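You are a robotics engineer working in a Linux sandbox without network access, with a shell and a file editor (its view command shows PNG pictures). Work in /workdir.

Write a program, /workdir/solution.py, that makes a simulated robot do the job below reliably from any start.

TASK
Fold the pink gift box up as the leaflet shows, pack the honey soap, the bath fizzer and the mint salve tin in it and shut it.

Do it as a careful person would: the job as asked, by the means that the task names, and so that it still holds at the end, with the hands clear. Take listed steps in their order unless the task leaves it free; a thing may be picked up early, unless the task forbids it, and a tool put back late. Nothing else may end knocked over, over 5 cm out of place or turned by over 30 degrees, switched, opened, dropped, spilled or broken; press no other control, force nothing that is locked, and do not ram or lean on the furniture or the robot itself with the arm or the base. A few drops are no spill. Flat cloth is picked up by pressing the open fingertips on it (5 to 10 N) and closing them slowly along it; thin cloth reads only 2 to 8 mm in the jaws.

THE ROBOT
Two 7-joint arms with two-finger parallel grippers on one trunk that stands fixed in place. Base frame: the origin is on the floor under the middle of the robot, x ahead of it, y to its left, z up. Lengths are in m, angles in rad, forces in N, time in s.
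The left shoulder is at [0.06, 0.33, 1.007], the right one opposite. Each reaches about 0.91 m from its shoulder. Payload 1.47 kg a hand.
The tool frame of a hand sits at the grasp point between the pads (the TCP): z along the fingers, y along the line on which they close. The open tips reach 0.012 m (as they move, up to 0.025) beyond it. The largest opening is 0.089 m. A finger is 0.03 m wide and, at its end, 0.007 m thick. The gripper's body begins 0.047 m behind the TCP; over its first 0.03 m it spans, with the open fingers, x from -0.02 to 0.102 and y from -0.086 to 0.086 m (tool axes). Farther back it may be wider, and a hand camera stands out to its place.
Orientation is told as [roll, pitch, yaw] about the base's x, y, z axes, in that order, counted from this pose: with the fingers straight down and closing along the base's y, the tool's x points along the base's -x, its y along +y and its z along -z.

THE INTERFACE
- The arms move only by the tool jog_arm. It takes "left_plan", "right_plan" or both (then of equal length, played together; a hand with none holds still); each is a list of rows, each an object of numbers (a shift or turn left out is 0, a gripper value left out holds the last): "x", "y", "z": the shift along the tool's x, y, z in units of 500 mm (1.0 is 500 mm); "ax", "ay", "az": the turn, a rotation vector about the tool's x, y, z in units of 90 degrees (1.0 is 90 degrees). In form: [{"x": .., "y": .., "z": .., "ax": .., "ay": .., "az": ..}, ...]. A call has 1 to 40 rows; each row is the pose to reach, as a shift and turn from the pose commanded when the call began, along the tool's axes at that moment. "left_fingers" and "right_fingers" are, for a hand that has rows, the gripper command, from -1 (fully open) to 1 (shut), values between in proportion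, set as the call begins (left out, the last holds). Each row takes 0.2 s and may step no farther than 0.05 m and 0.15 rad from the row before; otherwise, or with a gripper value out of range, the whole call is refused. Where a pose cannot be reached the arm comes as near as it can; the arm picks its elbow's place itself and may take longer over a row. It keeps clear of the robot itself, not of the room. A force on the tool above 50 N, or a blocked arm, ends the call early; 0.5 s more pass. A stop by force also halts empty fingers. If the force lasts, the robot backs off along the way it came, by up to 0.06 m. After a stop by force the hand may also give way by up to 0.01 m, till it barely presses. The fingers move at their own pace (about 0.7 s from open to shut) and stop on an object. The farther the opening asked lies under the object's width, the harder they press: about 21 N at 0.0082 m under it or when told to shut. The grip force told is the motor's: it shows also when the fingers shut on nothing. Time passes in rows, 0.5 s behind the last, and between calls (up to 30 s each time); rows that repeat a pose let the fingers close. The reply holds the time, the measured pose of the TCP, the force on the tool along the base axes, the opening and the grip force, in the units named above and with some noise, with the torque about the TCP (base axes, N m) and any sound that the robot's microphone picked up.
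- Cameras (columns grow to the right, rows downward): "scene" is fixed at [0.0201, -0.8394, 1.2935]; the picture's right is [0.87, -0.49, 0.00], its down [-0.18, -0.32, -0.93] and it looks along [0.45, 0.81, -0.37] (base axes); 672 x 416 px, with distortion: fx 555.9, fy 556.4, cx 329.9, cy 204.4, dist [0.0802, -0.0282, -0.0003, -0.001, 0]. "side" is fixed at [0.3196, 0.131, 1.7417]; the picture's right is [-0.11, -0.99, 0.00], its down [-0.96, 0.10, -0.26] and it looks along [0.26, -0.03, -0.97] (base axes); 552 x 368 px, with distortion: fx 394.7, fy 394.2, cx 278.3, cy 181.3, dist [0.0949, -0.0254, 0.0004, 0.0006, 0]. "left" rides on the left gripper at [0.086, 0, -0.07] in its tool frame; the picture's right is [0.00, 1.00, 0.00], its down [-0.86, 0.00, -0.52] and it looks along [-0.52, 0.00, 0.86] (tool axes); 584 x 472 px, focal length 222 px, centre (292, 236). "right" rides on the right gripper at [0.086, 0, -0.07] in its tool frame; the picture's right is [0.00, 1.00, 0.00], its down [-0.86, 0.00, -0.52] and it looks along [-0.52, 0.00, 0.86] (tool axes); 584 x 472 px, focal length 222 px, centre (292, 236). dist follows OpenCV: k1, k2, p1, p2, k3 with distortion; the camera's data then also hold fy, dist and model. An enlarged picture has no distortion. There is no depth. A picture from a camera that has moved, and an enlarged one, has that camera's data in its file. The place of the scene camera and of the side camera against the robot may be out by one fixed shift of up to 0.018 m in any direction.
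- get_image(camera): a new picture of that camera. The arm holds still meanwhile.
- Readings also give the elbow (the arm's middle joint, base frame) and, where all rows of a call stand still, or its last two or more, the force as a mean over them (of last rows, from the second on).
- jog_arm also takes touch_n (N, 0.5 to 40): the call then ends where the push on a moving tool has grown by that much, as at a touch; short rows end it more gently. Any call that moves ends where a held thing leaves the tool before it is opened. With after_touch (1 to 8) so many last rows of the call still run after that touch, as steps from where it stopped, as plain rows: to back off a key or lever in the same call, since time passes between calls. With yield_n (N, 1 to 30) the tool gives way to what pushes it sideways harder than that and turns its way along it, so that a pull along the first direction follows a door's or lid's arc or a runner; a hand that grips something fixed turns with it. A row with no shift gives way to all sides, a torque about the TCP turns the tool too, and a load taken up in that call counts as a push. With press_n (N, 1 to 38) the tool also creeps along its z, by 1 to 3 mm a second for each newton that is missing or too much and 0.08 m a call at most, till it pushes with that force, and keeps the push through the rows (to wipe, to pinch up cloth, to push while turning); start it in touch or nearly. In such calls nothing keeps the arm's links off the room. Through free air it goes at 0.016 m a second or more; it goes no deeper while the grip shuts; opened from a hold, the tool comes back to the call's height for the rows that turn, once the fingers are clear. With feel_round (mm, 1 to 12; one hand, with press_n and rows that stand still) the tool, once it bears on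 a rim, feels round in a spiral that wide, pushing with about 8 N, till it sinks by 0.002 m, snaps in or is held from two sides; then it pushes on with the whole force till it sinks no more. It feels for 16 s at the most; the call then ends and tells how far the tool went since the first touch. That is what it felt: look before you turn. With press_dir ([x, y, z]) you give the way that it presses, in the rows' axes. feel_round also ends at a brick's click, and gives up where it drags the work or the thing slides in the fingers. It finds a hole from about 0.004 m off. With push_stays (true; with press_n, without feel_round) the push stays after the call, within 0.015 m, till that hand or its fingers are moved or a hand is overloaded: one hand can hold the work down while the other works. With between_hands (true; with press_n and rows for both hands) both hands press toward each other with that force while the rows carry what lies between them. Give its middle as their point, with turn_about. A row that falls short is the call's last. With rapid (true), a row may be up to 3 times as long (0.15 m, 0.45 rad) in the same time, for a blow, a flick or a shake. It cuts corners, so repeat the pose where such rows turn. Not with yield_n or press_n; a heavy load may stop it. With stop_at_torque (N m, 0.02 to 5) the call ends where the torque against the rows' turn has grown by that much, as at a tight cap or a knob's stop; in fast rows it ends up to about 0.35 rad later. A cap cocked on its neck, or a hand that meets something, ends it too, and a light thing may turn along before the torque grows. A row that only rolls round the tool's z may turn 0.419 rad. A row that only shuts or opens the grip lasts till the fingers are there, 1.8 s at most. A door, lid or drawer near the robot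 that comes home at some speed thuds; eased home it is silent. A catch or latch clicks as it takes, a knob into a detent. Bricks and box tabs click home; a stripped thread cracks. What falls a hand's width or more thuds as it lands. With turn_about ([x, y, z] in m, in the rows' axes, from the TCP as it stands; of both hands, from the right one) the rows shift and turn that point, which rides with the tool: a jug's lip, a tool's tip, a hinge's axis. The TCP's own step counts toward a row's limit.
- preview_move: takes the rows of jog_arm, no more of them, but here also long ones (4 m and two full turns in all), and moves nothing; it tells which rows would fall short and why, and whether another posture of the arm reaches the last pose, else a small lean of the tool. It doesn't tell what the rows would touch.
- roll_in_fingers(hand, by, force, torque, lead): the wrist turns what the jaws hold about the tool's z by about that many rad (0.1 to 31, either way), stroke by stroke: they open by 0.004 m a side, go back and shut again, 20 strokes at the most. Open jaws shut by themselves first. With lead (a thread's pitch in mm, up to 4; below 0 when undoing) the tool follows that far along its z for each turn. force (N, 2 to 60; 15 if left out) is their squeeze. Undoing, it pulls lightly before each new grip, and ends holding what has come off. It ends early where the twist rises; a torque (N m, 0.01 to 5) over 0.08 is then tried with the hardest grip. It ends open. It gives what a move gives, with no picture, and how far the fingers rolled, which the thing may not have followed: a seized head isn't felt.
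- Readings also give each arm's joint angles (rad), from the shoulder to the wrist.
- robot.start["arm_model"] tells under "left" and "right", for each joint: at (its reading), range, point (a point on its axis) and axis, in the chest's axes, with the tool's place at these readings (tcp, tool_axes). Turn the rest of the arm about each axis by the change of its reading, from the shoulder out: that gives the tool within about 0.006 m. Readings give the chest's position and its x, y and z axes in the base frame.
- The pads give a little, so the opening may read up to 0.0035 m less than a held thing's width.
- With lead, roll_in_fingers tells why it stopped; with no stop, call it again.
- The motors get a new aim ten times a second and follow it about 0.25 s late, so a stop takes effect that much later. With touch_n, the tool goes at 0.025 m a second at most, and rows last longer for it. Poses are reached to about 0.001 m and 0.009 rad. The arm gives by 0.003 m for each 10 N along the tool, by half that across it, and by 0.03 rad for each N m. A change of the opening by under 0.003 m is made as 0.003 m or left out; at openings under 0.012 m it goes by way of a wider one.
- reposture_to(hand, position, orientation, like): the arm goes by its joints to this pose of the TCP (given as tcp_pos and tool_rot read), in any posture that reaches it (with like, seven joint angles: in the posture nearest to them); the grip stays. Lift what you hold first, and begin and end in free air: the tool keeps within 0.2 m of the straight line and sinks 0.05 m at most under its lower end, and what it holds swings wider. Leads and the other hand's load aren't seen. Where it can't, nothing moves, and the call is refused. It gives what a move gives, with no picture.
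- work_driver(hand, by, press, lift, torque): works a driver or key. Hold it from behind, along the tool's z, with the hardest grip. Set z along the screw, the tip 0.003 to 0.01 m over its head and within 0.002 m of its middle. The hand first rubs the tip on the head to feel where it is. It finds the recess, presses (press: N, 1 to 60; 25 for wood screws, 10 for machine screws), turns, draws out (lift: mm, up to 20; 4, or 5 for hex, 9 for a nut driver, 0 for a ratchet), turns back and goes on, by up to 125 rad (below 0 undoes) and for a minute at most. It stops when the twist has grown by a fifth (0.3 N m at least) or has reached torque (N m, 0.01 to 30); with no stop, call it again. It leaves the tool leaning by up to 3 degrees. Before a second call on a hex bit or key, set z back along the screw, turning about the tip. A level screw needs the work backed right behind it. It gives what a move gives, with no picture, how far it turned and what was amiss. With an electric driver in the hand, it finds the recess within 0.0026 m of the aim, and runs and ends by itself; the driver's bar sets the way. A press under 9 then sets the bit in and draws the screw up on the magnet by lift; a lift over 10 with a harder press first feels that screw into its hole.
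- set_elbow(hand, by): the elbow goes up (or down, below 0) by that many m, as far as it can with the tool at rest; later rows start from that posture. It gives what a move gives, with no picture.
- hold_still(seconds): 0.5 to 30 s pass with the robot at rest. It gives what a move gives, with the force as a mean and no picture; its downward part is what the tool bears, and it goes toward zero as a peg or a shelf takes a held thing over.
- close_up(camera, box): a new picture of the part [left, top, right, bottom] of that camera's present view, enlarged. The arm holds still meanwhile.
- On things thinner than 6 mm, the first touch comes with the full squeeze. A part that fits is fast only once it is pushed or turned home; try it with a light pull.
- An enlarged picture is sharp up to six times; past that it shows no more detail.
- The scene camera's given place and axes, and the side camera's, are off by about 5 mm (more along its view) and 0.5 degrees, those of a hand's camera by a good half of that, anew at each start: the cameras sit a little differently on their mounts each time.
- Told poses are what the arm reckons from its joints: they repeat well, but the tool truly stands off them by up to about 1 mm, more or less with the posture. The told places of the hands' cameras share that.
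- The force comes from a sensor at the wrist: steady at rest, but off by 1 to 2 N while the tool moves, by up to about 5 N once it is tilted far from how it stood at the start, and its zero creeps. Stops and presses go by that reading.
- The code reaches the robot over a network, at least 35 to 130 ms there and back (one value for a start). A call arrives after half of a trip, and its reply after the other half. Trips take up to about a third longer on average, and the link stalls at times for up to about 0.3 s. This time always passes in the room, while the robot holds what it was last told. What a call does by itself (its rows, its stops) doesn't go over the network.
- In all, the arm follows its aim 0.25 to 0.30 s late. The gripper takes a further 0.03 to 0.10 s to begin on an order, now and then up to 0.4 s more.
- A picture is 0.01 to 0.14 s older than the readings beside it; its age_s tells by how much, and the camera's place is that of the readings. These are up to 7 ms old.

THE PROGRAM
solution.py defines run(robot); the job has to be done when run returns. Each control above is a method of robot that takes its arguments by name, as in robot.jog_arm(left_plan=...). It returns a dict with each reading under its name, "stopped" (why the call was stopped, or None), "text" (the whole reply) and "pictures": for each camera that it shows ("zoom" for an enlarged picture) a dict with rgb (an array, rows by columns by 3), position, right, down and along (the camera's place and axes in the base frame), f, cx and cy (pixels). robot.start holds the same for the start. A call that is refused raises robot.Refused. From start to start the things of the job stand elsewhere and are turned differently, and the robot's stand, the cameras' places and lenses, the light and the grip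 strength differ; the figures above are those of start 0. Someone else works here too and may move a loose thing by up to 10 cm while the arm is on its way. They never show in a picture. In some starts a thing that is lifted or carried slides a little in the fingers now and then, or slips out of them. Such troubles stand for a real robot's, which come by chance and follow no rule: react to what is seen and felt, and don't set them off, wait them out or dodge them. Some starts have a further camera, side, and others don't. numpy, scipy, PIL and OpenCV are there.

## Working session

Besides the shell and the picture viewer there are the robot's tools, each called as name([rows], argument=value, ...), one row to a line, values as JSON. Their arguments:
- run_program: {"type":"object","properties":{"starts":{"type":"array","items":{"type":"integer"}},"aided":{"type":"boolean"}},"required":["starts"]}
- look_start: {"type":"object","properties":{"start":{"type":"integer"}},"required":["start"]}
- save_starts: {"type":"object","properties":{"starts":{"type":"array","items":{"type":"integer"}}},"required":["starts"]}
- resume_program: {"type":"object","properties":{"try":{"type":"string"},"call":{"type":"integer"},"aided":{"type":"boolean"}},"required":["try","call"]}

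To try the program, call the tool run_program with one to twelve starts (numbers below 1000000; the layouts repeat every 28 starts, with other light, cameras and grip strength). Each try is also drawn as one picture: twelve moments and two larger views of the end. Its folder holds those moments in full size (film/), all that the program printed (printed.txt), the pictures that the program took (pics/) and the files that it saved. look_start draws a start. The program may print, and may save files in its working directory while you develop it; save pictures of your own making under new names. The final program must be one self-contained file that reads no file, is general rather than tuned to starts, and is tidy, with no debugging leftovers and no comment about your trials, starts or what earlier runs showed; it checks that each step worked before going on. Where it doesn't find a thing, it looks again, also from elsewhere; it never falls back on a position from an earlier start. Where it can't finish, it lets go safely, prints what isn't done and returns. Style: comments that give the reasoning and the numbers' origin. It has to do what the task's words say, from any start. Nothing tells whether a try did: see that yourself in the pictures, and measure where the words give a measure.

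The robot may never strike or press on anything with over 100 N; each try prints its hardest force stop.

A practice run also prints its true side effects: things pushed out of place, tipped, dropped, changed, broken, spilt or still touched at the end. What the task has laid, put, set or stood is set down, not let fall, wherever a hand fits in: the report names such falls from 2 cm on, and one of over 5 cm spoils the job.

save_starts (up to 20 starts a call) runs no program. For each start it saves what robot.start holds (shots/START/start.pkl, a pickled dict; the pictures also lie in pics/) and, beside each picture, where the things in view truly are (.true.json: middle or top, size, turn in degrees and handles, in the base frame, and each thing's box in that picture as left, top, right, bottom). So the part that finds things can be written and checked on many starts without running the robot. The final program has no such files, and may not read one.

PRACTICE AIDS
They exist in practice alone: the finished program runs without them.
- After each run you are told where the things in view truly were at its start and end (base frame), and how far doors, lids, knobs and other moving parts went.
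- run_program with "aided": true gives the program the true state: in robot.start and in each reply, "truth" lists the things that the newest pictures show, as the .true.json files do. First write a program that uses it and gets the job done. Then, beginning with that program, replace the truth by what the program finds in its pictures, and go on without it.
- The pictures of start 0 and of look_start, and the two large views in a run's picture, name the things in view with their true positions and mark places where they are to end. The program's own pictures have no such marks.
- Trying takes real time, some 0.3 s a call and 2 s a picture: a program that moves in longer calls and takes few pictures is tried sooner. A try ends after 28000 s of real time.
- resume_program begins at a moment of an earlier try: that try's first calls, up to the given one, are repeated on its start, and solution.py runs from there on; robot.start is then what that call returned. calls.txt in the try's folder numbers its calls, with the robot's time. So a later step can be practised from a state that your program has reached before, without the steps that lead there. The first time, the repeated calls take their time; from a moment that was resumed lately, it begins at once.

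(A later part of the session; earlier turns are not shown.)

```bash
cd /workdir && sed -n 520,830p dev/src/f_job.py
```

```text
        if good and abs(self.right.width - good.size[1]) < 8:
            with suppress(Trouble):
                self.set_down(Frame(good.frame.origin, good.hold[0]))
        self.carried = None
        for hand in self.rig.hands:
            if hand.aim[0][2] < self.level + 255 or hand.loaded:
                with suppress(Trouble):
                    self.release(hand)
        for hand in self.rig.hands:
            with suppress(Trouble):
                self.withdraw(hand)


# ---------------------------------------------------------------------------------------------------------------------
# The job
# ---------------------------------------------------------------------------------------------------------------------

class Job(Handling):
    """The steps, in the leaflet's order. Each can be begun again from any state that it may have been broken off in.

    Pairs of numbers are (y, z) in the box's frame. There the front wall stands from y = -83 to -73 and the back wall
    from 80 to 83, and both are about 52 high.
    """

    def __init__(self, robot):
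        super().__init__(robot)
        self.plan = None

    def steps(self):
        return [(self.survey, 'find the box and the goods'),
                (self.lay_out, 'lay the box out'),
                (self.calibrate, 'check the cameras against the box'),
                (self.first_side, 'fold up the first side'),
                (self.second_side, 'fold up the second side'),
                (self.front_ears, 'fold in the front ears'),
                (self.front_wall, 'raise the front wall and roll it over'),
                (self.back_ears, 'fold in the back ears'),
                (self.back_wall, 'raise the back wall'),
                (self.lid_parts, 'fold the wings and the flap'),
                (self.pack, 'pack the soap, the fizzer and the tin'),
                (self.shut_lid, 'shut the lid')]

    def do(self, step):
        """Tells whether a step came off within six attempts. Whatever breaks one off, the hands end free and clear.

        From the third attempt on, a close look needs to confirm less, since the box has then been found from above
        twice and it is more likely that the close view is poor.
        """
        for attempt in range(6):
            self.least_share = LIKELY if attempt < 2 else PASSABLE
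            try:
                if attempt and self.table:
                    self.find_box()
                    self.withdraw(self.left)
                step()
                return True
            except Exception as trouble:
                print(f'Trouble: {trouble}. Letting go.')
                print('TROUBLE', step.__name__, '' if isinstance(trouble, Trouble) else traceback.format_exc()[-700:], angs(self.rig))  # DEV
                self.free_hands()
        return False

    # Laying out. Fingertips can drag the flat blank, but have too little lever to turn it. So it is dragged, as it
    # lies, to where one side can be raised, and is then turned by that side.

    def plan_first_lift(self):
        """Where to raise the first side, with which hand, and toward which end of the box that hand's camera points.

        Places on a 10 mm grid cost their distance from the station, and more wherever the blank would pass within
        20 mm of an obstacle. The right hand costs 40 mm more, since it has to hand the side over to the left one.
        The lifting tip comes down 146 mm from the box's middle, and needs table under it.
        """
        table, yaw, goal = self.table, self.box.yaw, self.twist_place
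        places = self.station.origin + 10 * np.array([(x, y - 8, 0) for x, y in np.ndindex(16, 28)])
        corners = np.vstack([slab[::2] for slab in slabs(Frame((0, 0, 0), 0), {})])
        cost = np.linalg.norm(places - self.station.origin, axis=1)
        for t in np.linspace(0, 1, 30):
            for middle, turned in ((self.box.origin + t * (places - self.box.origin), yaw),
                                   (places + t * (goal.origin - places), (1 - t) * yaw)):
                room = table.read(table.to_obstacle, middle[:, None] + corners @ turn(Z, turned).T)
                cost += np.maximum(20 - room.reshape(len(places), -1).min(axis=1), 0)
        for choice in np.r_[cost, cost + 40].argsort():
            place = Frame(places[choice % len(places)], yaw)
            lifter, holder = self.rig.hands[::1 if choice < len(places) else -1]
            end = lifter.side * (1 if cosd(yaw) > 0 else -1)
            if (place.point((-146, 20 * end, 0))[0] > table.edge + 16
                    and holder.can_take(raised(self.holding(-end, 40, place), 40))
                    and all(lifter.can_take(self.side_grip(-1, end, a, place)) for a in (75, 90))):
                print('plan', place.origin, yaw, lifter.name, end)  # DEV
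                return place, lifter.name, end
        raise Trouble('there is no room to fold the box')

    def lay_out(self):
        """Drag the blank to its planned place. The pads grip it with 8 N on them, and creep by about 3 % of the way."""
        hand = self.left
        self.plan = self.plan_first_lift()
        place = self.plan[0]
        for attempt in range(6):
            self.clear_way(between(self.box, place) + between(place, self.twist_place), 12 if attempt else 20)
            check(abs(self.box.yaw - place.yaw) < 12, 'the box has turned')
            way = place.origin - self.box.origin
            if np.linalg.norm(way) < 8:
                return
            hand.follow(raised(self.on_base(), 120), raised(self.on_base(), 25), opening=OPEN)
            hand.approach(raised(self.on_base(), 2))
            hand.press(8)
            hand.shift(1.03 * way, step=8, press_n=8)
            hand.let_up(20)
            self.box = Frame(self.box.origin + way, self.box.yaw)
            self.find_box()
        raise Trouble('the flat box does not slide')

    # The sides. One that stands at over 48 degrees can be pinched as it is; a lower one has to be lifted first.

    def raise_side(self, lifter, holder, side, end):
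        """Lift a side's edge, sweep the side upright from below, and pinch it.

        The holder presses with 34 N, near the most that the robot gives, against the 13 N of the lift.
        """
        lifter.travel(self.box.pose((side * 120, end * 120, 160), tool(-Z, end * Y)), height=self.level + 160)
        self.locate(lifter)
        self.hold_base(holder, -end, 34, brace=4 * side * X)
        at = self.edge_lift(lifter, SIDE[side], vec(side * HALF_X, end * 20, 0), side * X, 49.2, 33, 36, end * Y)
        # The pad bears on the edge, with the tip 10 to 20 mm below it.
        lifter.follow(*[at(46 * cosd(a) + MID * sind(a), 49.2 * sind(a) - 8.5 - a / 7) for a in range(15, 91, 3)],
                      step=4)
        lifter.follow(self.side_grip(side, end, 90), step=5, opening=14)
        self.clamp(lifter, 'side')
        self.leave_base(holder, -end)

    def crease_side(self, hand, side, end, angle=149):
        """Sides have to rest square, or their ears prop the front wall. Past 140 degrees the ears get bent back."""
        self.crease(hand, lambda a: self.side_grip(side, end, a), 90, angle, 12)
        ears = -10 if angle > 140 else 0
        self.angles |= {SIDE[side]: at_rest(angle) - 2, FRONT_EAR[side]: ears, BACK_EAR[side]: ears}

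    def leave_side(self, hand, side):
        self.let_go(hand, 90)
        self.locate(hand)
        check(self.angles[SIDE[side]] > 80, 'a side does not stay up')
        self.unsure = ()

    def first_side(self):
        if self.angles.get(SIDE[-1], 0) < 48:
            if not self.box_is_at(self.plan[0], 12):
                self.lay_out()
            _, lifter, end = self.plan
            hand, holder = self.rig.hands[::1 if lifter == 'left' else -1]
            self.withdraw(holder)
            self.raise_side(hand, holder, -1, end)
            self.withdraw(holder)
        else:
            self.clear_way(between(self.box, self.twist_place), 3)
            hand, end = self.take_first_side(self.twist_place)
        self.carry_by_side(hand, end, self.twist_place)
        if hand is self.right:  # it can twist only far enough for the side to stand while the hands change
            self.crease_side(hand, -1, end, 122)
            self.let_go(hand)
            hand, end = self.take_first_side(self.twist_place)
            self.carry_by_side(hand, end, self.twist_place)
        self.crease_side(hand, -1, end)
        self.carry_by_side(hand, end, self.station)
        self.leave_side(hand, -1)

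    def second_side(self):
        self.fetch(self.station)
        if self.angles.get(SIDE[1], 0) < 48:
            self.raise_side(self.left, self.right, 1, 1)
        else:
            self.take_side(self.left, 1, 1)
        self.crease_side(self.left, 1, 1)
        self.leave_side(self.left, 1)

    # The ears and the front wall.

    def fold_ear(self, hand, side, end):
        """Pinch an ear from above and twist it in; a push would only bend the side.

        It has to rest nearly square (87 degrees, from 146), or the wall that comes up against it lifts it. An ear that
        has been worked on may stand at any angle, so it is gathered with wide fingers from the middle of its swing.
        """
        ear = (BACK_EAR if end > 0 else FRONT_EAR)[side]
        if ear in self.locked:
            return
        start, opening = (40, 80) if ear in self.unsure else (-10, 36)

        def grip(angle=start):
            return pinch(self.box, {SIDE[side]: 88.5, ear: angle}, ear, (side * (HALF_X + 21), end * (EAR_Y + 36)),
                         -side * X, -side * end * Y)

        self.take(hand, grip, opening, 'ear', [grip(70)])
        self.work_on(ear)
        self.crease(hand, grip, start, 146, 10)
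        self.let_go(hand)
        self.angles[ear] = 87
        self.locate(hand)
        check(self.angles[ear] > 72, 'an ear does not stay in')
        self.angles[ear], self.unsure = 87, ()
        self.locked.add(ear)

    def front_ears(self):
        """The left hand holds the box by its flat back wall, which leaves the right one room over the base."""
        self.fetch(self.station)
        self.hold_base(self.left, 1, 20, offset=100)
        for side in (1, -1):
            self.fold_ear(self.right, side, -1)
        self.right.travel(self.box.pose((0, -160, 140), tool(-Z, X)))
        self.left.let_up(15)
        self.rig.clicks = 0

    def astride(self, inner, lean, width, x=0):
        """The right hand across the front wall, by its fingertip on the box's side, and leaning away from the box."""
        rot = tool(Y * sind(lean) - Z * cosd(lean), X)
        return self.box.pose((x, *inner), rot, fingertip(rot, Y, width))

    def curl_front(self, hand):
        """Lift the far edge of the front's three panels, and sweep them upright from below so that they stay curled.

        Friction can't lift all three at once; the first lift bends them at the rim, 53.6 mm from the edge.
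        """
        at = self.edge_lift(hand, 'front', vec(0, -130.6, 0), -Y, 53.6, 38, 46, X)
        hand.follow(*[at(np.interp(a, (8, 30), (98, 95)) * cosd(a) - WALL, 98 * sind(a) - 11 - a / 7)
                      for a in range(8, 93, 4)], step=4)
        rep(self, hand, 'arc')  # DEV
        self.rig.wait(5)
        hand.follow(at(-10, 74), at(36, 62), at(60, 62), at(60, 110), step=12)
        rep(self, hand, 'free')  # DEV
        self.angles |= CURLED

    def break_rim(self, hand):
        def on_rim(lean, depth, x=0):
            spot = vec(-HALF_Y, MID + WALL) + 9 * vec(cosd(lean), sind(lean))
            return backed(self.astride(spot, lean, 0, x), -depth)

        hand.follow(self.astride((-180, 110), 50, 0), opening=0)
        hand.follow(*[self.astride(p, 50, 0) for p in ((-180, 30), (-108, 30), (-87, 37), (-87, 50))], on_rim(50, -4),
                    step=8)
        rep(self, hand, 'up', (0, 0, tip_reach(0)))  # DEV
        depth, x = 4, 0
        for lean in (50, 45, 40, 30, 20, 12, 12):
            hand.follow(on_rim(lean, depth, x), step=3, swing=3, rest=2)
            rep(self, hand, f'rim {lean} {depth:.0f} {x:.0f}', (0, 0, tip_reach(0)))  # DEV
            depth += np.clip((30 + hand.force @ hand.aim[1][:, 2]) / 2.5, -5, 5)
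            x += hand.force @ self.box.rot[:, 0] / 2.5
        self.rig.wait(4)
        rep(self, hand, 'held', (0, 0, tip_reach(0)))  # DEV
        hand.follow(on_rim(12, -5), *[self.astride(p, 12, 0) for p in ((-125, 58), (-170, 110))], step=8)
        rep(self, hand, 'free', (0, 0, tip_reach(0)))  # DEV

    def roll_over(self, hand):
        """One fingertip rolls the inner half over the ears, while the other holds the outer half upright."""
        def spread(*steps):
            """Each step gives the places of both tips, from which the hand's lean and opening follow."""
            for inner, outer in steps:
                span = vec(*inner) - outer
                width, lean = np.linalg.norm(span), np.degrees(np.arctan2(span[1], span[0]))
                hand.follow(self.astride(inner, lean, width), step=3, swing=4, opening=width)
                rep(self, hand, 'rolled', fingertip(hand.aim[1], Y, hand.width))  # DEV

        hand.follow(self.astride((-175, 110), 45, 50), opening=50)
        hand.follow(*[self.astride(p, 45, 50) for p in ((-175, 60), (-146, 62), (-114, 80))], step=8)
        self.angles |= HALF_ROLLED
        # The crease that yields first stays the weaker one. If that is the inner half's, the tabs end up hanging over
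        # their slots. So the tip first presses only 15 mm from the top of the wall, which bends the rim's crease.
        spread(((-92, 74), (-114, 44)), ((-76, 66), (-93, 40)), ((-71, 61), (-84, 37)), ((-68, 56), (-83, 32)),
               ((-66, 51), (-83, 27)), ((-66, 47), (-83, 23)))
        self.rig.wait(8)
        # Then it goes out to 40 mm from the rim, near the tabs, and swings the inner half down.
        spread(((-58, 50), (-83, 27)), ((-38, 46), (-83, 32)), ((-38, 32), (-83, 28)), ((-46, 20), (-83, 20)),
               ((-52, 15), (-83, 15)), ((-58, 11), (-83, 11)))
        self.rig.wait(4)
        # Squeezed and drawn outward, the two halves close up to 10 mm. The tabs then stand over their slots.
        for y, width in ((-63, 20), (-68, 15), (-73, 0), (-77, 0), (-81, 0), (-85, 0)):
            hand.follow(self.astride((y, 10), 0, max(width, 10)), step=3, opening=width, rest=3)
            if hand.width < 10.5:
                break
        rep(self, hand, 'squeezed', fingertip(hand.aim[1], Y, hand.width))  # DEV
        hand.press(30)  # enough for both tabs at once
        rep(self, hand, f'clicks {self.rig.clicks}', fingertip(hand.aim[1], Y, hand.width))  # DEV
        hand.let_up(0)
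        hand.grip(30)
        hand.let_up(60)
        # A press on the rim with shut fingers levels it, and seats a tab that isn't home yet.
        hand.follow(self.astride((-78, 75), 0, 0), opening=0, rest=3)
        hand.follow(self.astride((-78, 57), 0, 0))
        hand.press(18)
        rep(self, hand, f'clicks {self.rig.clicks}', (0, 0, tip_reach(0)))  # DEV
        hand.let_up(50)

    def front_wall(self):
        """Each of the two tabs clicks as it goes home. That locks the front wall, and the sides by their ears."""
        hand = self.right
        if self.rig.clicks < 2:
            self.fetch(self.station)
            hand.travel(self.box.pose((0, -190, 140), tool(-Z, X)))
            self.hold_base(self.left, 1, 34)
            if self.angles.get('front', 0) < 18:
                self.curl_front(hand)
            self.locate(hand)
            check(self.angles['front'] > 14, 'the front wall does not stay curled')
            self.roll_over(hand)
            self.leave_base(self.left, 1)
        check(self.rig.clicks >= 2, 'the tabs of the front wall did not click home')
        self.locked |= {*CURLED, *SIDE.values()}
        self.angles |= dict.fromkeys(self.locked, 90)
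        self.unsure = ()

    def back_ears(self):
        """The right hand holds the box down by its rim, leaning out of the left one's way."""
        hand = self.right
        self.fetch(self.station)
```

```bash
cd /workdir && sed -n 830,1069p dev/src/f_job.py; cat dev/run_final.py
```

```text
        self.fetch(self.station)
        hand.travel(raised(self.front_grip(), 85))
        self.locate(hand)
        hand.follow(self.astride((-78, 100), 40, 0, 30), opening=0)
        hand.approach(self.astride((-78, 60), 40, 0, 30))
        hand.press(12)
        rep(self, hand, 'rim', (0, 0, tip_reach(0)))  # DEV
        for side in (1, -1):
            self.fold_ear(self.left, side, 1)
        hand.let_up(40)

    # The back wall, the wings and the flap. All through these the right hand holds the box by its front wall.

    def flap_grip(self, back, lid=0, angle=0, box=None):
        return pinch(box or self.box, {'back': back, 'lid': lid, 'flap': angle}, 'flap', (0, 300), -Y, X)

    def view_lid(self, part):
        """The back wall creeps under the lid's weight, so it is measured before each pinch, from above the part."""
        self.work_on('back', part)
        x = 82 * part[1] if part in WING.values() else 0
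        self.left.travel(self.box.pose((x, 190, 280), upright(90)), height=self.level + 220)
        self.locate(self.left)

    def back_wall(self):
        """Tip the box by 15 degrees, which lifts the flap 100 mm off the table, and raise the wall by the flap.

        The wall's crease has the longest lever, so it alone yields. Its ears stop it at square, and it springs back
        to about 37 degrees until the lid is shut.
        """
        left, right = self.left, self.right
        self.carry_by_front(self.station)
        self.work_on('back')
        tipped = [self.box.tipped(vec(0, -83, 0), angle) for angle in (0, 5, 10, 15)]
        box, start = tipped[-1], self.angles['back']
        try:
            right.follow(*[self.front_grip(frame) for frame in tipped[1:]], swing=3)
            rep(self, right, 'tipped')  # DEV
            grip = self.flap_grip(start - 2, -1, 0, box)  # the lid sags by that much
            left.travel(backed(grip, 60), [grip], height=self.level + 130)
            left.grip(50)
            left.approach(grip)
            self.clamp(left, 'flap')
            # A pull of 2 mm keeps the creases in between straight.
            left.follow(*[backed(self.flap_grip(a, box=box), 2) for a in np.linspace(start, 90, 19)[1:]], step=12)
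            self.rig.wait(10)
            rep(self, left, 'raised')  # DEV
            left.follow(*[self.flap_grip(a, box=box) for a in range(85, 45, -5)], step=15)
        finally:  # the box must be level again before the right hand may let go of it
            self.let_go(left)
            right.follow(*[self.front_grip(frame) for frame in tipped[-2::-1]], swing=3)
        rep(self, right, 'level')  # DEV
        self.angles |= {'back': 37, 'lid': 0}
        self.view_lid('flap')
        check(self.angles['back'] > 28, 'the back wall does not stay up')

    def crease_on_lid(self, name, grip, opening, back, angle, before=None):
        """Pinch a part of the lid and crease it. Lowering the wall to back first brings a long twist within reach."""
        self.work_on('back', name)
        hand, start, hung = self.left, self.angles[name], self.angles['back']
        back = min(back, hung)
        before = before or backed(grip(hung, start), 60)
        hand.travel(before, [grip(hung, start), grip(back, (start + angle) / 2)], height=self.level + 210)
        hand.grip(opening)
        hand.approach(grip(hung, start))
        self.clamp(hand, 'lid')
        hand.follow(*[grip(b, start) for b in np.linspace(hung, back, 4)[1:]], step=15)
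        self.crease(hand, lambda a: grip(back, a), start, angle, 10 if angle > 130 else 6)
        self.let_go(hand)
        self.angles |= {name: at_rest(angle), 'back': min(back + 2, hung)}
        self.view_lid(name)

    def wing_grip(self, side, slant):
        """A function of the wall's and the wing's angles. slant is the angle between the fingers and the crease."""
        way = -Y * cosd(slant) - side * X * sind(slant)
        return lambda back, angle: pinch(self.box, self.angles | {'back': back, WING[side]: angle}, WING[side],
                                         (side * 114.5, 240), way, -side * X)

    def lid_parts(self):
        """The wings have to rest square to slide into the box, which takes two grips.

        A flat wing can be reached only along its crease, and that way the hand meets the lid beyond 120 degrees. Once
        it stands, it is pinched from its edge and twisted on to 150. The flap is left springy, at about 70 degrees,
        since only its rubbing on the front wall keeps the lid shut.
        """
        if not self.right.loaded:
            self.carry_by_front(self.station)
            self.view_lid(self.unsure[-1])
        self.angles = dict.fromkeys(WING.values(), 0) | self.angles
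        for side in (1, -1):
            if self.angles[WING[side]] < 58:
                before = backed(self.wing_grip(side, 8)(self.angles['back'], self.angles[WING[side]]), 60)
                self.crease_on_lid(WING[side], self.wing_grip(side, 18), 60, 90, 120, before)
                check(self.angles[WING[side]] > 58, 'a wing does not stay up')
        for side in (-1, 1, -1, 1):
            if self.angles[WING[side]] < 82:
                self.crease_on_lid(WING[side], self.wing_grip(side, 68), 40, 25, 150)
        check(min(self.angles[wing] for wing in WING.values()) > 75, 'a wing does not stay up')
        if self.angles['flap'] < 55:
            self.crease_on_lid('flap', lambda back, angle: self.flap_grip(back, self.angles['lid'], angle), 60, 20, 122)
        check(self.angles['flap'] > 55, 'the flap does not stay up')
        self.carry_by_front(self.last_place)
        self.let_go(self.right, 100)
        self.unsure = ()

    # Packing.

    def is_packed(self, good):
        """Whether a good lies inside, 8 mm from the walls that take the wings and the flap, and off other berths."""
        x, y, _ = self.box.local(good.solid(good.frame)[0]).T
        return abs(x).max() < 77 and y.min() > -65 and y.max() < 80 and all(
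            good.overlap(good.frame, other, other.in_berth(self.box)) < 80 for other in self.goods if other is not good)

    def look_into_box(self):
        """A good counts as packed only while it is seen there."""
        self.over_box(self.right)
        view = self.locate(self.right)
        for good in self.goods:
            frame = good.find([view], self.level)
            good.frame = frame or (self.hunt(good) if self.is_packed(good) else good.frame)
            print(good.name[:5], self.box.local(good.frame.origin)[:2], f'{good.share:.2f}', self.is_packed(good))  # DEV

    def pack(self):
        """A good that lies amiss in the box comes first, since it may be on another's berth."""
        self.fetch(self.last_place)
        self.withdraw(self.left)
        for _ in range(7):
            self.look_into_box()
            waiting = [good for good in self.goods if not self.is_packed(good)]
            if not waiting:
                return
            good = min(waiting, key=lambda g: abs(self.box.local(g.frame.origin)).max() > HALF_X)
            self.pick(good)
            if good.hold[1] > 15:  # a hand that leans farther doesn't fit in the box
                self.put_aside()
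                self.pick(good)
            self.set_down(good.in_berth(self.box))
        raise Trouble('the goods do not stay in their places in the box')

    # Shutting. The left hand brings the lid down, and the right one tucks the flap in behind the front wall.

    def lid_hand(self, spot, lean, width=OPEN):
        """The left hand, leaning in from behind the box, by its leading fingertip."""
        rot = tool(-Y * sind(lean) - Z * cosd(lean), X)
        return self.box.pose((0, *spot), rot, fingertip(rot, -Y, width))

    def on_lid(self, ajar, gap=0):
        """The leading tip on a lid that is ajar by so many degrees.

        From 33 degrees down, the open hand spans the lid's crease: its other finger stands gap behind the back wall,
        which would otherwise give way. reach is the tip's distance from that crease.
        """
        lean = min(40, ajar + 7)
        reach = (OPEN * cosd(lean) - MID - gap) / cosd(ajar) if ajar <= 33 else np.interp(ajar, (33, 80), (73, 95))
        clear = MID + 6.3 * max(0, sind(ajar - lean))
        return self.lid_hand((HALF_Y - reach * cosd(ajar) + clear * sind(ajar),
                              MID + WALL + reach * sind(ajar) + clear * cosd(ajar)), lean)

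    def tucker(self, y, z):
        """The shut right hand by its tips' upper edge, leaning 55 degrees so that its body stays clear of the lid."""
        rot = tool(Y * sind(55) - Z * cosd(55), X)
        return self.box.pose((0, y, z), rot, (0, 6.3 * np.sign(rot[2, 1]), tip_reach(0)))

    def swing_lid(self, hand):
        """Get under the lid and swing it up. The fingers stay shut till there is room to open them above the table."""
        hand.follow(self.lid_hand((325, 25), 40, 0), opening=0)
        for width, angles in ((0, range(8, 33, 4)), (OPEN, range(48, 89, 4))):
            hand.grip(width)
            hand.follow(*[self.lid_hand((HALF_Y + 5 + r * cosd(a), MID + r * sind(a)), 40, width)
                          for a in angles for r in [np.interp(a, (32, 65, 88), (185, 178, 145))]], step=12)
            rep(self, hand, 'arc')  # DEV
        hand.follow(*[self.on_lid(a, 5) for a in (80, 75, 70, 60, 55, 50, 45, 40, 35)], step=6)

    def right_back_wall(self, hand):
        """For a lid that has sprung open again, with both of its creases bent.

        A push on the lid would then land the wings on the back ears. So the wall is pushed upright first, and the
        leading finger is spread over the lid from there.
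        """
        hand.follow(self.lid_hand((150, 63), 50, 30), opening=30, step=20)
        hand.follow(self.lid_hand((66, 63), 50, 30), step=5)
        rep(self, hand, 'wall')  # DEV
        for width, lean, height in ((45, 47, 39), (60, 44, 38), (75, 42, 37), (OPEN, 40, 36)):
            tip = 86 - width * cosd(lean), height + width * sind(lean)
            hand.follow(self.lid_hand(tip, lean, width), opening=width, step=4)
            rep(self, hand, 'spread')  # DEV

    def is_shut(self):
        """Look from above, and leave both hands clear.

        The lid has to be level within 6 degrees. The pink must also fill the shut box's shape and no more, since an
        open box has much the same outline; a lid that stands open makes up over half of that area.
        """
        self.withdraw(self.right)
        self.over_box(self.left, 0, 240)
        view = self.locate(self.left)
        self.withdraw(self.left)
        print('mismatch', view.mismatch(self.box, self.angles | SHUT), self.angles['back'] + self.angles['lid'])  # DEV
        return self.angles['back'] + self.angles['lid'] > 174 and view.mismatch(self.box, self.angles | SHUT) < 0.02

    def shut_lid(self):
        left, right = self.left, self.right
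        if 'lid' in self.unsure and self.is_shut():
            return
        self.fetch(self.last_place)
        self.withdraw(left)
        right.travel(self.box.pose((0, -90, 150), tool(-Z, X)))
        self.locate(right)
        # The right hand backs the front wall, or bending the lid's crease would slide the box away.
        right.sweep(self.tucker(-130, 110), opening=0)
        right.follow(self.tucker(-100, 45), self.tucker(-84, 40), step=12)
        left.travel(self.lid_hand((325, 150), 40, 0), height=self.level + 240)
        self.work_on('lid')
        if self.angles['lid'] > 20:
            self.right_back_wall(left)
        else:
            self.swing_lid(left)
        # At 22 degrees the flap's edge hangs before the rim and 25 mm above it. Pushing it in slides the box onto the
        # left hand's rear finger, which closes the 5 mm gap.
        left.follow(*[self.on_lid(a, 5) for a in (32, 27, 22)], step=6)
        rep(self, left, 'ajar')  # DEV
        right.follow(self.tucker(-105, 45), self.tucker(-108, 88), self.tucker(-88, 89), step=10)
        self.box = Frame(self.box.point((0, 5, 0)), self.box.yaw)
        right.follow(self.tucker(-80, 86), self.tucker(-72, 83), self.tucker(-63, 80), step=3)
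        rep(self, right, 'pushed')  # DEV
        # Both go down together until the flap is 15 mm into the box.
        for ajar, y, z in ((19, -63, 72), (16, -64, 66), (13, -67, 65), (10, -70, 65)):
            left.follow(self.on_lid(ajar), step=3)
            right.follow(self.tucker(y, z), step=3)
            rep(self, right, f'down {ajar} L{left.force}')  # DEV
        right.follow(self.tucker(-100, 70), self.tucker(-140, 110), step=10)
        # The lid has no stop and no catch. It is brought level by position, as a press would push it into the box.
        for ajar in (6, 2, 0):
            left.follow(self.on_lid(ajar, 1), step=2)
            rep(self, left, f'home {ajar}')  # DEV
        self.rig.wait(5)
        left.let_up(10)
        left.shift(165 * Z)
        rep(self, left, 'up')  # DEV
        self.angles |= SHUT
        check(self.is_shut(), 'the lid does not stay shut')


def run(robot):
    job = Job(robot)
    steps = job.steps()
    for done, (step, _) in enumerate(steps):
        if not job.do(step):
            print('Not done: ' + '; '.join(words for _, words in steps[done:]) + '.')
            return
    print('The box is folded, packed and shut.')
```

```bash
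cd /workdir && cat dev/src/b_motion.py dev/src/c_blank.py dev/src/dev_util.py
```

```text
# ---------------------------------------------------------------------------------------------------------------------
# Moving the hands
# ---------------------------------------------------------------------------------------------------------------------

class Trouble(Exception):
    """A step has not gone as it should."""


class Refusal(Trouble):
    """The arm cannot make a move; nothing was hit."""


def check(condition, complaint):
    if not condition:
        raise Trouble(complaint)


class Hand:
    """One arm with its gripper and its camera.

    aim is the pose last commanded, from which the robot counts the rows of the next call. loaded tells that the
    fingers are meant to hold something. cast and mount are the camera's colour cast and its offset from its told place.
    """
    GIVE = 0.6  # mm for each N by which the commanded pose stays below the true one after a press

    def __init__(self, rig, name):
        self.rig, self.name, self.chain = rig, name, rig.chains[name]
        self.side = 1 if name == 'left' else -1
        self.aim = self.pose
        self.loaded = False
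        self.cast, self.mount = None, np.zeros(6)

    def read(self, key):
        return np.array(self.rig.state[f'{self.name}_{key}'])

    @property
    def pose(self):
        return (1000 * self.read('tcp_pos'),
                Rotation.from_euler('xyz', self.read('tool_rot')).as_matrix() @ TOOL_AT_ZERO)

    @property
    def width(self):
        return 1000 * float(self.read('width'))

    @property
    def force(self):
        return self.read('contact_force')

    def where(self, on_tool):
        p, rot = self.pose
        return p + rot @ np.asarray(on_tool, float)

    def look(self):
        picture = self.rig.call('get_image', camera=self.name)['pictures'][self.name]
        keep(self.rig, self, None)  # DEV
        return View(self, picture)

    def attitude(self, rot):
        """A tool's lean from upright (a rotation vector) and its heading.

        The heading is counted from where this arm's last joint meets its limit, so that no turn passes through there.
        """
        axis = np.cross(-Z, rot[:, 2])
        lean = axis * np.arccos(np.clip(-rot[2, 2], -1, 1)) / max(np.linalg.norm(axis), 1e-9)
        x, y, _ = cv2.Rodrigues(-lean)[0] @ rot[:, 0]
        least = -200 if self.side > 0 else -135
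        return np.r_[lean, (np.degrees(np.arctan2(y, x)) - least) % 360 + least]

    def in_reach(self, pose):
        """A quick test, with lengths from the arm's model.

        The wrist bends 247 mm behind the TCP and 76 mm off the tool's axis. That point lies 649 mm from the shoulder
        when the arm is stretched, and about 240 mm when it is folded.
        """
        x, y, z = (self.chain.points[0] - pose[0]) @ pose[1] + 247 * Z
        return 240 < np.hypot(np.hypot(x, y) - 76, z) < 640

    def drawn_in(self, pose):
        """The pose, shifted level toward the shoulder as far as it takes to bring it within reach."""
        inward = unit((self.chain.points[0] - pose[0]) * (1, 1, 0))
        return next(filter(self.in_reach, [(pose[0] + by * inward, pose[1]) for by in range(0, 400, 10)]), pose)

    def can_take(self, pose):
        """Whether the arm reaches a pose with 0.6 rad of its last joint's range to spare."""
        if not self.in_reach(pose):
            return False
        posture, miss = self.chain.posture(pose)
        return miss < 1 and abs(posture[6]) < 2.5

    def row(self, pose):
        """A pose as a row of jog_arm: from the aim, along the tool's axes, in units of 500 mm and 90 degrees."""
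        p, rot = self.aim
        shift = rot.T @ (pose[0] - p) / 500
        twist = cv2.Rodrigues(rot.T @ pose[1])[0].ravel() / (np.pi / 2)
        return dict(zip(('x', 'y', 'z', 'ax', 'ay', 'az'), np.r_[shift, twist].tolist()))

    def false_alarm(self, stop):
        """Half-open fingers that card pries apart count as holding it, and the robot stops when they come free."""
        return 'held thing' in stop and not self.loaded

    def follow(self, *poses, step=35.0, swing=7.0, opening=None, rest=0, may_stop=False, **options):
        """Go through poses in rows of at most step and swing (0.2 s each), then stand for rest rows.

        Tells whether the end was reached. A stop on the way is Trouble unless may_stop is set.
        """
        path, last = [], self.aim
        for p, rot in poses:
            twist = cv2.Rodrigues(last[1].T @ rot)[0].ravel()
            count = int(np.ceil(max(np.linalg.norm(p - last[0]) / step,
                                    np.degrees(np.linalg.norm(twist)) / swing, 1)))
            path += [(last[0] + (p - last[0]) * t, last[1] @ cv2.Rodrigues(twist * t)[0])
                     for t in np.arange(1, count + 1) / count]
            last = p, rot
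        path += [last] * rest
        if opening is not None:
            options[f'{self.name}_fingers'] = float(np.clip(1 - 2 * opening / OPEN, -1, 1))
        false_alarms = 0
        while path:
            part = path[:40]  # the most that one call takes
            reply = self.rig.call('jog_arm', **{f'{self.name}_plan': [self.row(p) for p in part]}, **options)
            stop = reply['stopped'] or ('out of reach' if 'out of reach' in reply['text'] else None)
            if not stop:
                self.aim, path = part[-1], path[40:]
                continue
            self.aim = self.pose
            if self.false_alarm(stop) and false_alarms < 4:
                print('ALARM', stop[:60])  # DEV
                false_alarms += 1
                done = re.search(r'row (\d+)', stop)
                path = path[int(done.group(1)) - 1 if done else 0:]
            elif may_stop:
                return False
            else:
                print('STOP', stop[:200], self.pose[0], self.force, self.read('joint angles'))  # DEV
                raise (Trouble if reply['stopped'] else Refusal)(f'the {self.name} hand was stopped ({stop})')
        return True

    def shift(self, by, **options):
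        return self.follow((self.aim[0] + np.asarray(by, float), self.aim[1]), **options)

    def grip(self, opening):
        self.follow(opening=opening, rest=3)

    def approach(self, pose):
        """The last stretch to a pose, guarded: brushing past card takes less than 12 N, landing on it more."""
        self.follow(pose, step=5, touch_n=12)

    def touch(self, by, newtons=3.0):
        """Creep on until something is felt; tells whether it was. A moving tool's reading is off by up to 2 N."""
        return not self.shift(by, step=2.5, touch_n=newtons, may_stop=True)

    def press(self, newtons, rows=8, shift=(0, 0, 0)):
        """Press straight down, and go on pressing while the other hand works."""
        self.shift(shift, rest=rows, press_n=newtons, push_stays=True, press_dir=(self.aim[1].T @ -Z).tolist())
        self.aim = self.pose

    def let_up(self, by):
        """End a press, and rise by so much more."""
        self.shift((by + self.GIVE * max(self.force[2], 0)) * Z)
        self.aim = self.pose

    def sweep(self, pose, **options):
        """Straight to a pose, turning the way round that the wrist allows."""
        start, end = (np.r_[p, self.attitude(rot)] for p, rot in (self.aim, pose))
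        count = 2 + int(max(abs(end[6] - start[6]) / 20, np.linalg.norm(end[3:6] - start[3:6]) / 0.35))
        way = np.linspace(start, end, count)[1:]
        return self.follow(*[(w[:3], cv2.Rodrigues(w[3:6])[0] @ upright(w[6])) for w in way], **options)

    def travel(self, pose, then=(), height=0):
        """Through free air, by way of height, to a pose, in a posture that also suits the poses that follow."""
        if self.aim[0][2] < height - 1:
            with suppress(Refusal):  # where a joint's limit ends the rise, the move by the joints gets clear of it
                self.follow(self.drawn_in(raised(self.aim, height - self.aim[0][2])))
        above = raised(pose, max(height - pose[0][2], 0))
        poses = [above, *then]
        posture = self.chain.posture(poses[-1])[0]
        for earlier in poses[-2::-1]:
            posture = self.chain.solve(earlier, posture, relax=5)[0]
        angles = Rotation.from_matrix(above[1] @ TOOL_AT_ZERO.T).as_euler('xyz')
        try:
            stop = self.rig.call('reposture_to', hand=self.name, position=(above[0] / 1000).tolist(),
                                 orientation=angles.tolist(), like=posture.tolist())['stopped']
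        except Refusal:
            print('REFUSED', above[0])  # DEV
            self.sweep(above)
        else:
            self.aim = self.pose if stop else above
            if stop and self.false_alarm(stop):
                self.sweep(above)
            elif stop:
                raise Trouble(f'the {self.name} hand was stopped ({stop})')
        if above[0][2] > pose[0][2]:
            self.follow(pose)


class Rig:
    """The robot, its newest readings, and the number of clicks that its microphone has heard."""

    def __init__(self, robot):
        self.robot, self.state, self.clicks = robot, dict(robot.start), 0
        start = robot.start
        start = start if 'arm_model' in start else START0  # DEV
        self.chains = {h: Chain(start['arm_model'][h], start['chest position'], start['chest axes']) for h in HANDS}
        self.hands = self.left, self.right = [Hand(self, h) for h in HANDS]

    def call(self, control, **arguments):
        try:
            reply = getattr(self.robot, control)(**arguments)
        except self.robot.Refused as refusal:
            raise Refusal(str(refusal)) from refusal
        self.state.update(reply)
        self.ncall = getattr(self, 'ncall', 0) + 1  # DEV
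        self.clicks += sum(line.count('click') for line in reply['text'].split('\n') if 'heard' in line)
        return reply

    def wait(self, seconds):
        self.call('hold_still', seconds=seconds)


# ---------------------------------------------------------------------------------------------------------------------
# The model of the box
# ---------------------------------------------------------------------------------------------------------------------
# The box's frame lies under the middle of its base, with the sides toward +-x, the front wall toward -y and the lid
# toward +y. All sizes are measured on the flat blank. A crease's angle is 0 when flat and 90 when folded square.
# Parts that come in pairs are named (name, s), where s is the sign of their x.

HALF_X, HALF_Y = 86.5, 81.5  # from the middle of the base to its creases
EAR_Y = 78.2                 # the ears' creases are set in by the card's thickness
WALL = 49.1                  # the walls' height
MID = 1.5                    # half the card's thickness: it bends about its middle layer

SIDE, FRONT_EAR, BACK_EAR, WING = ({s: (name, s) for s in (-1, 1)}
                                   for name in ('side', 'front ear', 'back ear', 'wing'))

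# The front wall is double: 'front' is its outer half, 'rim' the narrow top and 'inner' the half that carries the tabs.
# These are the shapes in which its three creases rest after the first curl, and after a roll that was broken off.
CURLED = {'front': 25, 'rim': 26, 'inner': 12}
HALF_ROLLED = {'front': 52, 'rim': 48, 'inner': 55}
SHUT = {'back': 90, 'lid': 90, 'flap': 90}


def at_rest(angle):
    """Where a crease of this card comes to rest after it has been held at an angle for about 10 s.

    It is elastic up to 17 degrees and keeps 68 % of what is beyond that, so staying square takes about 149 degrees.
    """
    return 0.68 * (angle - 17)


def likely_shapes(crease):
    """The shapes that work on a crease may leave behind, whether or not it came off; the least folded first."""
    if crease == 'front':
        return [dict.fromkeys(CURLED, 0), CURLED, HALF_ROLLED]
    if crease == 'lid':
        sprung = ((20, 0, 70), (37, 0, 70), (50, 0, 70), (50, 25, 70), (50, 48, 70), (70, 55, 70), (85, 65, 70),
                  (88, 78, 90), (88, 85, 20))
        return [dict(zip(SHUT, angles)) for angles in sprung] + [SHUT]
    ear = -10, 30, 60, 87
    angles = {'side': (0, 15, 45, 70, 88), 'front ear': ear, 'back ear': ear, 'back': (0, 12, 19, 26, 33, 40, 47),
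              'wing': (0, 45, 70, 88), 'flap': (0, 25, 48, 70)}
    return [{crease: angle} for angle in angles[crease if isinstance(crease, str) else crease[0]]]


def cut_panels():
    """name: (parent, point on its crease, way out from the crease, outline), all on the flat blank."""
    def across(y0, x0, y1, x1):
        return [(-x0, y0), (x0, y0), (x1, y1), (-x1, y1)]

    panels = {'base': (None, None, None, across(-HALF_Y, HALF_X, HALF_Y, HALF_X)),
              'front': ('base', -HALF_Y * Y, -Y, across(-HALF_Y, 88.5, -130.6, 88.5)),
              'rim': ('front', -130.6 * Y, -Y, across(-130.6, 84, -137.3, 84)),
              'inner': ('rim', -137.3 * Y, -Y, across(-137.3, 84, -184.2, 81)),
              'back': ('base', HALF_Y * Y, Y, across(HALF_Y, HALF_X, 130.6, HALF_X)),
              'lid': ('back', 130.6 * Y, Y, across(130.6, 82.3, 284, 82.3)),
              'flap': ('lid', 284 * Y, Y, across(284, 77, 324.5, 65.5))}
    side = [(HALF_X, -EAR_Y), (135.7, -EAR_Y), (135.7, EAR_Y), (HALF_X, EAR_Y)]
    front_ear = [(90, -EAR_Y), (134.2, -EAR_Y), (134.2, -116.5), (124.5, -137.5), (90, -137.5)]
    back_ear = [(89.5, EAR_Y), (133.5, EAR_Y), (133.5, 116), (124, 135.5), (89.5, 135.5)]
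    wing = [(82.3 + s, 137.3 + s * s / 36.5) for s in np.linspace(0, 40.5, 6)] + [(122.8, 262), (82.3, 277)]
    for s in (-1, 1):
        for name, parent, crease, out, outline in ((SIDE[s], 'base', s * HALF_X * X, s * X, side),
                                                   (FRONT_EAR[s], SIDE[s], -EAR_Y * Y, -Y, front_ear),
                                                   (BACK_EAR[s], SIDE[s], EAR_Y * Y, Y, back_ear),
                                                   (WING[s], 'lid', s * 82.3 * X, s * X, wing)):
            panels[name] = parent, crease, out, [(s * x, y) for x, y in outline]
    return panels


PANELS = cut_panels()


def folded(name, angles):
    """Turn and shift that take a panel from the flat blank to its place at these crease angles."""
    parent, crease, out, _ = PANELS[name]
    if parent is None:
        return np.eye(3), np.zeros(3)
    rot, shift = folded(parent, angles)
    bend, crease = turn(np.cross(out, Z), angles.get(name, 0)), crease + MID * Z
    return rot @ bend, shift + rot @ (crease - bend @ crease)


def pinch(box, angles, name, spot, way, camera):
    """The pose of a hand that pinches a panel.

    The tips' spot, the fingers' way and the camera's side are told on the flat blank, so the pose follows the panel
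    as it folds, and a series of such poses twists it about its crease.
    """
    rot, shift = folded(name, angles)
    return box.pose(rot @ vec(*spot, MID) + shift, rot @ tool(way, camera), (0, 0, tip_reach(2 * MID)))


def edge_samples(outline):
    corners = np.c_[outline, np.full(len(outline), MID)]
    samples = []
    for a, b in zip(corners, np.roll(corners, -1, axis=0)):
        count = int(np.linalg.norm(b - a) / 5)
        samples += [(a + (b - a) * (i + 0.5) / count, unit(b - a), Z) for i in range(count)]
    return np.array(samples)


def is_cut(x, y):
    """An edge that belongs to one panel alone is cut, and shows the card's white core; one shared is a crease."""
    return sum(cv2.pointPolygonTest(np.float32(panel[3]), (x, y), True) > -0.2 for panel in PANELS.values()) == 1


EDGE_SAMPLES = {name: edge_samples(panel[3]) for name, panel in PANELS.items()}
IS_CUT = np.array([is_cut(x, y) for samples in EDGE_SAMPLES.values() for x, y, _ in samples[:, 0]])


def edges(box, angles):
    """Points every 5 mm along all panels' edges, the edges' directions and the panels' normals."""
    parts = []
    for name, samples in EDGE_SAMPLES.items():
        rot, shift = folded(name, angles)
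        parts.append(samples @ (box.rot @ rot).T + np.outer((1, 0, 0), box.point(shift)))
    return np.vstack(parts).transpose(1, 0, 2)


def slabs(box, angles):
    """For each panel, the corners of its two faces, lower and upper in turn."""
    for name, panel in PANELS.items():
        rot, shift = folded(name, angles)
        yield box.point(np.array([(x, y, z) for x, y in panel[3] for z in (0, 2 * MID)]) @ rot.T + shift)
import pickle, os, sys, traceback
np.set_printoptions(precision=1, suppress=True, linewidth=200)
SHORT={'right side':'RS','left side':'LS','right front ear':'RFE','left front ear':'LFE','right back ear':'RBE','left back ear':'LBE','front wall':'FW','wall top':'WT','inner wall':'IW','back wall':'BW','lid':'LID','lid flap':'FL','right lid wing':'RW','left lid wing':'LW'}
MINE={('side',1):'RS',('side',-1):'LS',('front ear',1):'RFE',('front ear',-1):'LFE',('back ear',1):'RBE',('back ear',-1):'LBE','front':'FW','rim':'WT','inner':'IW','back':'BW','lid':'LID','flap':'FL',('wing',1):'RW',('wing',-1):'LW'}
LOG=[]
_print=print
def print(*a):
    LOG.append(' '.join(str(x) for x in a))
def truth(rig):
    return {t['name'].replace('pink gift box ',''):t for t in rig.state.get('truth',[])}
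def true_frame(rig):
    T=truth(rig); t=T['pink gift box']; c=1000*np.array(t['centre']); c[2]=740
    yaw=t['yaw']
    if 'left side' in T and 'right side' in T and 'back wall' in T and 'front wall' in T:
        a=np.array(T['right side']['pivot'])-T['left side']['pivot']; b=np.array(T['back wall']['pivot'])-T['front wall']['pivot']
        yaw=np.degrees(np.arctan2(a[1]-b[0],a[0]+b[1]))
    return Frame(c,yaw)
SEEN={}
def angs(rig):
    T=truth(rig); ch=[n for n in SHORT if n in T and abs(T[n]['now']-SEEN.get(n,0))>0.9]
    for n in ch: SEEN[n]=T[n]['now']
    s=' '.join(f"{SHORT[n]}={T[n]['now']:.0f}" for n in ch)
    if 'pink gift box' in T:
        t=T['pink gift box']; b=f" box={','.join(str(int(round(1000*x))) for x in t['centre'])},{t['yaw']:.0f},{t['tilt']}"
        if b!=SEEN.get('box'): s+=b; SEEN['box']=b
    return s
def ints(v,d=0): return ','.join(f'{x:.{d}f}' for x in v)
def rep(J,h,tag='',pt=(0,0,0)):
    F=J.box; st=h.rig.state
    print(f'{h.rig.ncall}',tag,h.name[0],ints(F.local(h.where(pt))),'F'+ints(F.rot.T@h.force),f'w{h.width:.1f}',angs(h.rig),(st['stopped'] or '')[:30])
def seen(J,h,fit):
    T=truth(J.rig); s=''
    if 'pink gift box' in T:
        t=true_frame(J.rig); s='err '+ints(np.r_[fit.box.origin-t.origin,(fit.box.yaw-t.yaw+180)%360-180][[0,1,3]],1)
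        tr={SHORT[n]:T[n]['now'] for n in SHORT if n in T}
        s+=' '+' '.join(f"{MINE[n]}~{a:.0f}({tr[MINE[n]]:.0f})" for n,a in fit.angles.items() if MINE[n] in tr and abs(a-tr[MINE[n]])>2.5)
    else: s=ints(np.r_[fit.box.origin[:2],fit.box.yaw],1)+' '+' '.join(f'{MINE[n]}~{a:.0f}' for n,a in fit.angles.items() if n not in J.locked)
    print(f'{J.rig.ncall} see{J.rig.nshot}',h.name[0],fit.matched,f'{fit.share:.2f}',s)
    pickle.dump((fit.box.origin,fit.box.yaw,fit.angles,h.mount,h.cast,J.box.origin,J.box.yaw,J.angles,J.locked),open(f'f{J.rig.nshot:03d}.pkl','wb'))
def goodseen(J,g,heading,lean):
    T=truth(J.rig); s=''
    if g.name in T: t=T[g.name]; s='err '+ints(np.r_[g.frame.origin[:2]-1000*np.array(t['centre'][:2]),0 if g.round else (g.frame.yaw-t['yaw']+90)%180-90])
    print(f'{J.rig.ncall} see{J.rig.nshot}',g.name[:5],ints(g.frame.origin[:2]),f'h{heading:.0f} l{lean} {g.share:.2f}',s)
def keep(rig,hand,view):
    st={k:v for k,v in rig.state.items() if k not in ('pictures',)}
    st.setdefault('arm_model',START0['arm_model'])
    rig.nshot=getattr(rig,'nshot',0)+1
    pickle.dump(('',hand.name,dict(rig.state['pictures'][hand.name]),st),open(f'v{rig.nshot:03d}.pkl','wb'))
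def zoom(rig,P,cam='scene',size=150):
    if not hasattr(rig,'cams'): rig.cams={}
    c=rig.cams.get(cam)
    if c is None: c=rig.cams[cam]=rig.call('get_image',camera=cam)['pictures'][cam]
    d=np.array(P)-1000*np.array(c['position']); z=d@c['along']; u=c['cx']+c['f']*(d@c['right'])/z; v=c['cy']+c['f']*(d@c['down'])/z; r=c['f']*size/z
    H,W=c['rgb'].shape[:2]
    return rig.call('close_up',camera=cam,box=[int(max(0,u-r)),int(max(0,v-r*.75)),int(min(W,u+r)),int(min(H,v+r*.75))])
def handgap(rig,a=None,wa=None):
    return round(float(gap_to_hand(hand_points(rig.left.pose,rig.left.width),rig.right.pose,rig.right.width)))
def save_job(J,name):
    d={k:v for k,v in J.__dict__.items() if k not in ('rig','left','right')}
    def flat(o):
        if isinstance(o,(Frame,Good,Table)): return ('OBJ',type(o).__name__,flat(o.__dict__))
        if isinstance(o,dict): return {k:flat(v) for k,v in o.items()}
        if isinstance(o,list): return [flat(v) for v in o]
        if isinstance(o,tuple) and o and isinstance(o[0],Frame): return [flat(v) for v in o]
        return o
    pickle.dump((flat(d),[(h.mount,h.cast,h.aim,h.loaded) for h in J.rig.hands],getattr(J.rig,'ncall',0)),open(f'job_{name}.pkl','wb'))
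def load_job(J,blob):
    d,hs,n=pickle.loads(blob)
    def un(o):
        if isinstance(o,tuple) and len(o)==3 and isinstance(o[0],str) and o[0]=='OBJ':
            c=globals()[o[1]]; x=c.__new__(c); x.__dict__.update(un(o[2])); return x
        if isinstance(o,dict): return {k:un(v) for k,v in o.items()}
        if isinstance(o,list): return [un(v) for v in o]
        return o
    J.__dict__.update(un(d)); J.rig.ncall=n
    for h,(m,c,a,l) in zip(J.rig.hands,hs): h.mount,h.cast,h.aim,h.loaded=m,c,a,l
def dump_log(tail=3):
    open('log.txt','w').write('\n'.join(LOG)+'\n')
    for l in [l for l in LOG if l.startswith(('TROUBLE','Traceback','NOT','DONE'))][-tail:]: _print(l[:200])
```

```bash
cd /workdir && cat runs/064*/log.txt; ls runs | tail -20; cat dev/e11.py; cat dev/e14.py
```

```text
own-true [-2.1 -4.2 -0.1] -0.09954617148916411 RS=88 LS=87 RFE=87 LFE=87 RBE=-12 LBE=-10 FW=24 WT=13 IW=23 box=518,108,741,-1,0
3 up r -0,-79,60 F1,-0,1 w0.0 RFE=90 LFE=89 FW=88 WT=15 IW=24 
4 rim 50 4 0 r 1,-76,59 F-3,-5,10 w0.0 FW=91 WT=22 
5 rim 45 9 -1 r 1,-74,58 F-5,-10,16 w0.0 RFE=108 LFE=108 WT=29 
6 rim 40 14 -3 r 1,-73,57 F-5,-13,22 w0.0 RS=87 RFE=117 LFE=117 FW=92 WT=40 
7 rim 30 15 -5 r 1,-71,55 F-2,-9,22 w0.0 WT=64 
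8 rim 20 18 -6 r 1,-70,54 F-3,-10,27 w0.0 WT=70 IW=20 
9 rim 12 19 -7 r 2,-70,54 F-1,-9,28 w0.0 RFE=116 WT=72 IW=18 
10 rim 12 19 -7 r 2,-70,54 F-1,-9,28 w0.0  
11 held r 2,-70,54 F-1,-8,28 w0.0  box=518,109,741,-1,0 
12 free r 0,-171,110 F0,0,1 w0.0 RFE=87 LFE=87 FW=53 WT=41 IW=24 box=518,108,741,-1,0 
15 rolled r 0,-93,74 F0,1,1 w36.9 FW=55 IW=26 
16 rolled r 1,-77,66 F0,0,2 w30.8 FW=70 WT=47 IW=28 
17 rolled r 0,-73,62 F1,-1,4 w27.4 RFE=88 LFE=88 FW=80 WT=45 
18 rolled r 1,-69,58 F1,-1,6 w28.1 FW=84 WT=53 IW=30 
19 rolled r 1,-67,54 F0,0,7 w28.1 FW=85 WT=63 IW=34 
20 rolled r 1,-66,51 F1,0,9 w28.5 WT=72 IW=37 
22 rolled r 0,-59,52 F1,0,4 w34.6 RFE=94 LFE=94 FW=91 WT=64 IW=36 
23 rolled r 0,-39,47 F1,1,3 w47.5 IW=38 
24 rolled r 1,-39,33 F0,1,3 w44.8 WT=74 IW=46 
25 rolled r 0,-47,21 F0,2,3 w37.2 RS=89 LS=89 RFE=90 LFE=90 FW=88 WT=92 IW=48 
26 rolled r 0,-52,17 F-0,2,4 w31.5 WT=96 IW=52 
27 rolled r 1,-57,13 F0,3,4 w24.7 IW=61 
32 squeezed r 0,-73,13 F1,8,4 w9.5 FW=90 WT=71 IW=109 box=518,107,741,-1,0 
33 clicks 2 r 1,-73,10 F-11,-1,30 w9.5 WT=82 IW=99 
39 clicks 2 r 1,-76,52 F-5,-2,17 w0.0 WT=87 IW=93 
058_start31
059_start31
060_start100
060_start113
061_start1120
061_start1122
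061_start1123
061_start1124
061_start1125
061_start1126
061_start1127
061_start1128
061_start1129
061_start1130
061_start1131
061_start1132
062_start1120
062_start1125
063_start1125
064_start1125
FIRST,LAST,BLOB=None,None,None
#RESUME
def run(robot):
    J=Job(robot); steps=[s for s,_ in J.steps()]; names=[s.__name__ for s in steps]
    if BLOB:
        import base64,zlib; load_job(J,zlib.decompress(base64.b64decode(BLOB)))
    try:
        for step in steps[names.index(FIRST) if FIRST else 0:names.index(LAST)+1 if LAST else None]:
            print('==',step.__name__,getattr(J.rig,'ncall',0),J.rig.state['time']); save_job(J,step.__name__)
            if 'before_step' in globals(): before_step(J,step.__name__)
            if not J.do(step): print('NOT DONE',step.__name__); break
        else:
            if not LAST: J.withdraw(*J.rig.hands)
            print('DONE',angs(J.rig))
    except Exception: print('Traceback',traceback.format_exc()[-900:])
    dump_log()
FIRST,LAST,BLOB=None,None,None
#RESUME
def run(robot):
    J=Job(robot); steps=[s for s,_ in J.steps()]; names=[s.__name__ for s in steps]
    if BLOB:
        import base64,zlib; load_job(J,zlib.decompress(base64.b64decode(BLOB)))
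    try:
        for step in steps[names.index(FIRST) if FIRST else 0:names.index(LAST)+1 if LAST else None]:
            print('==',step.__name__,getattr(J.rig,'ncall',0),J.rig.state['time']); save_job(J,step.__name__)
            if 'before_step' in globals(): before_step(J,step.__name__)
            if not J.do(step): print('NOT DONE',step.__name__); break
        else:
            if not LAST: J.withdraw(*J.rig.hands)
            print('DONE',angs(J.rig))
    except Exception: print('Traceback',traceback.format_exc()[-900:])
    dump_log()

_do=Job.do
def do_once(self,step):
    if step.__name__!='front_wall': return _do(self,step)
    try: step(); return True
    except Trouble as t: print('TROUBLE',t); self.free_hands(); save_job(self,'failed'); return False
Job.do=do_once
_ro=Job.roll_over
def ro(self,hand): save_job(self,'roll'); _ro(self,hand)
Job.roll_over=ro
```

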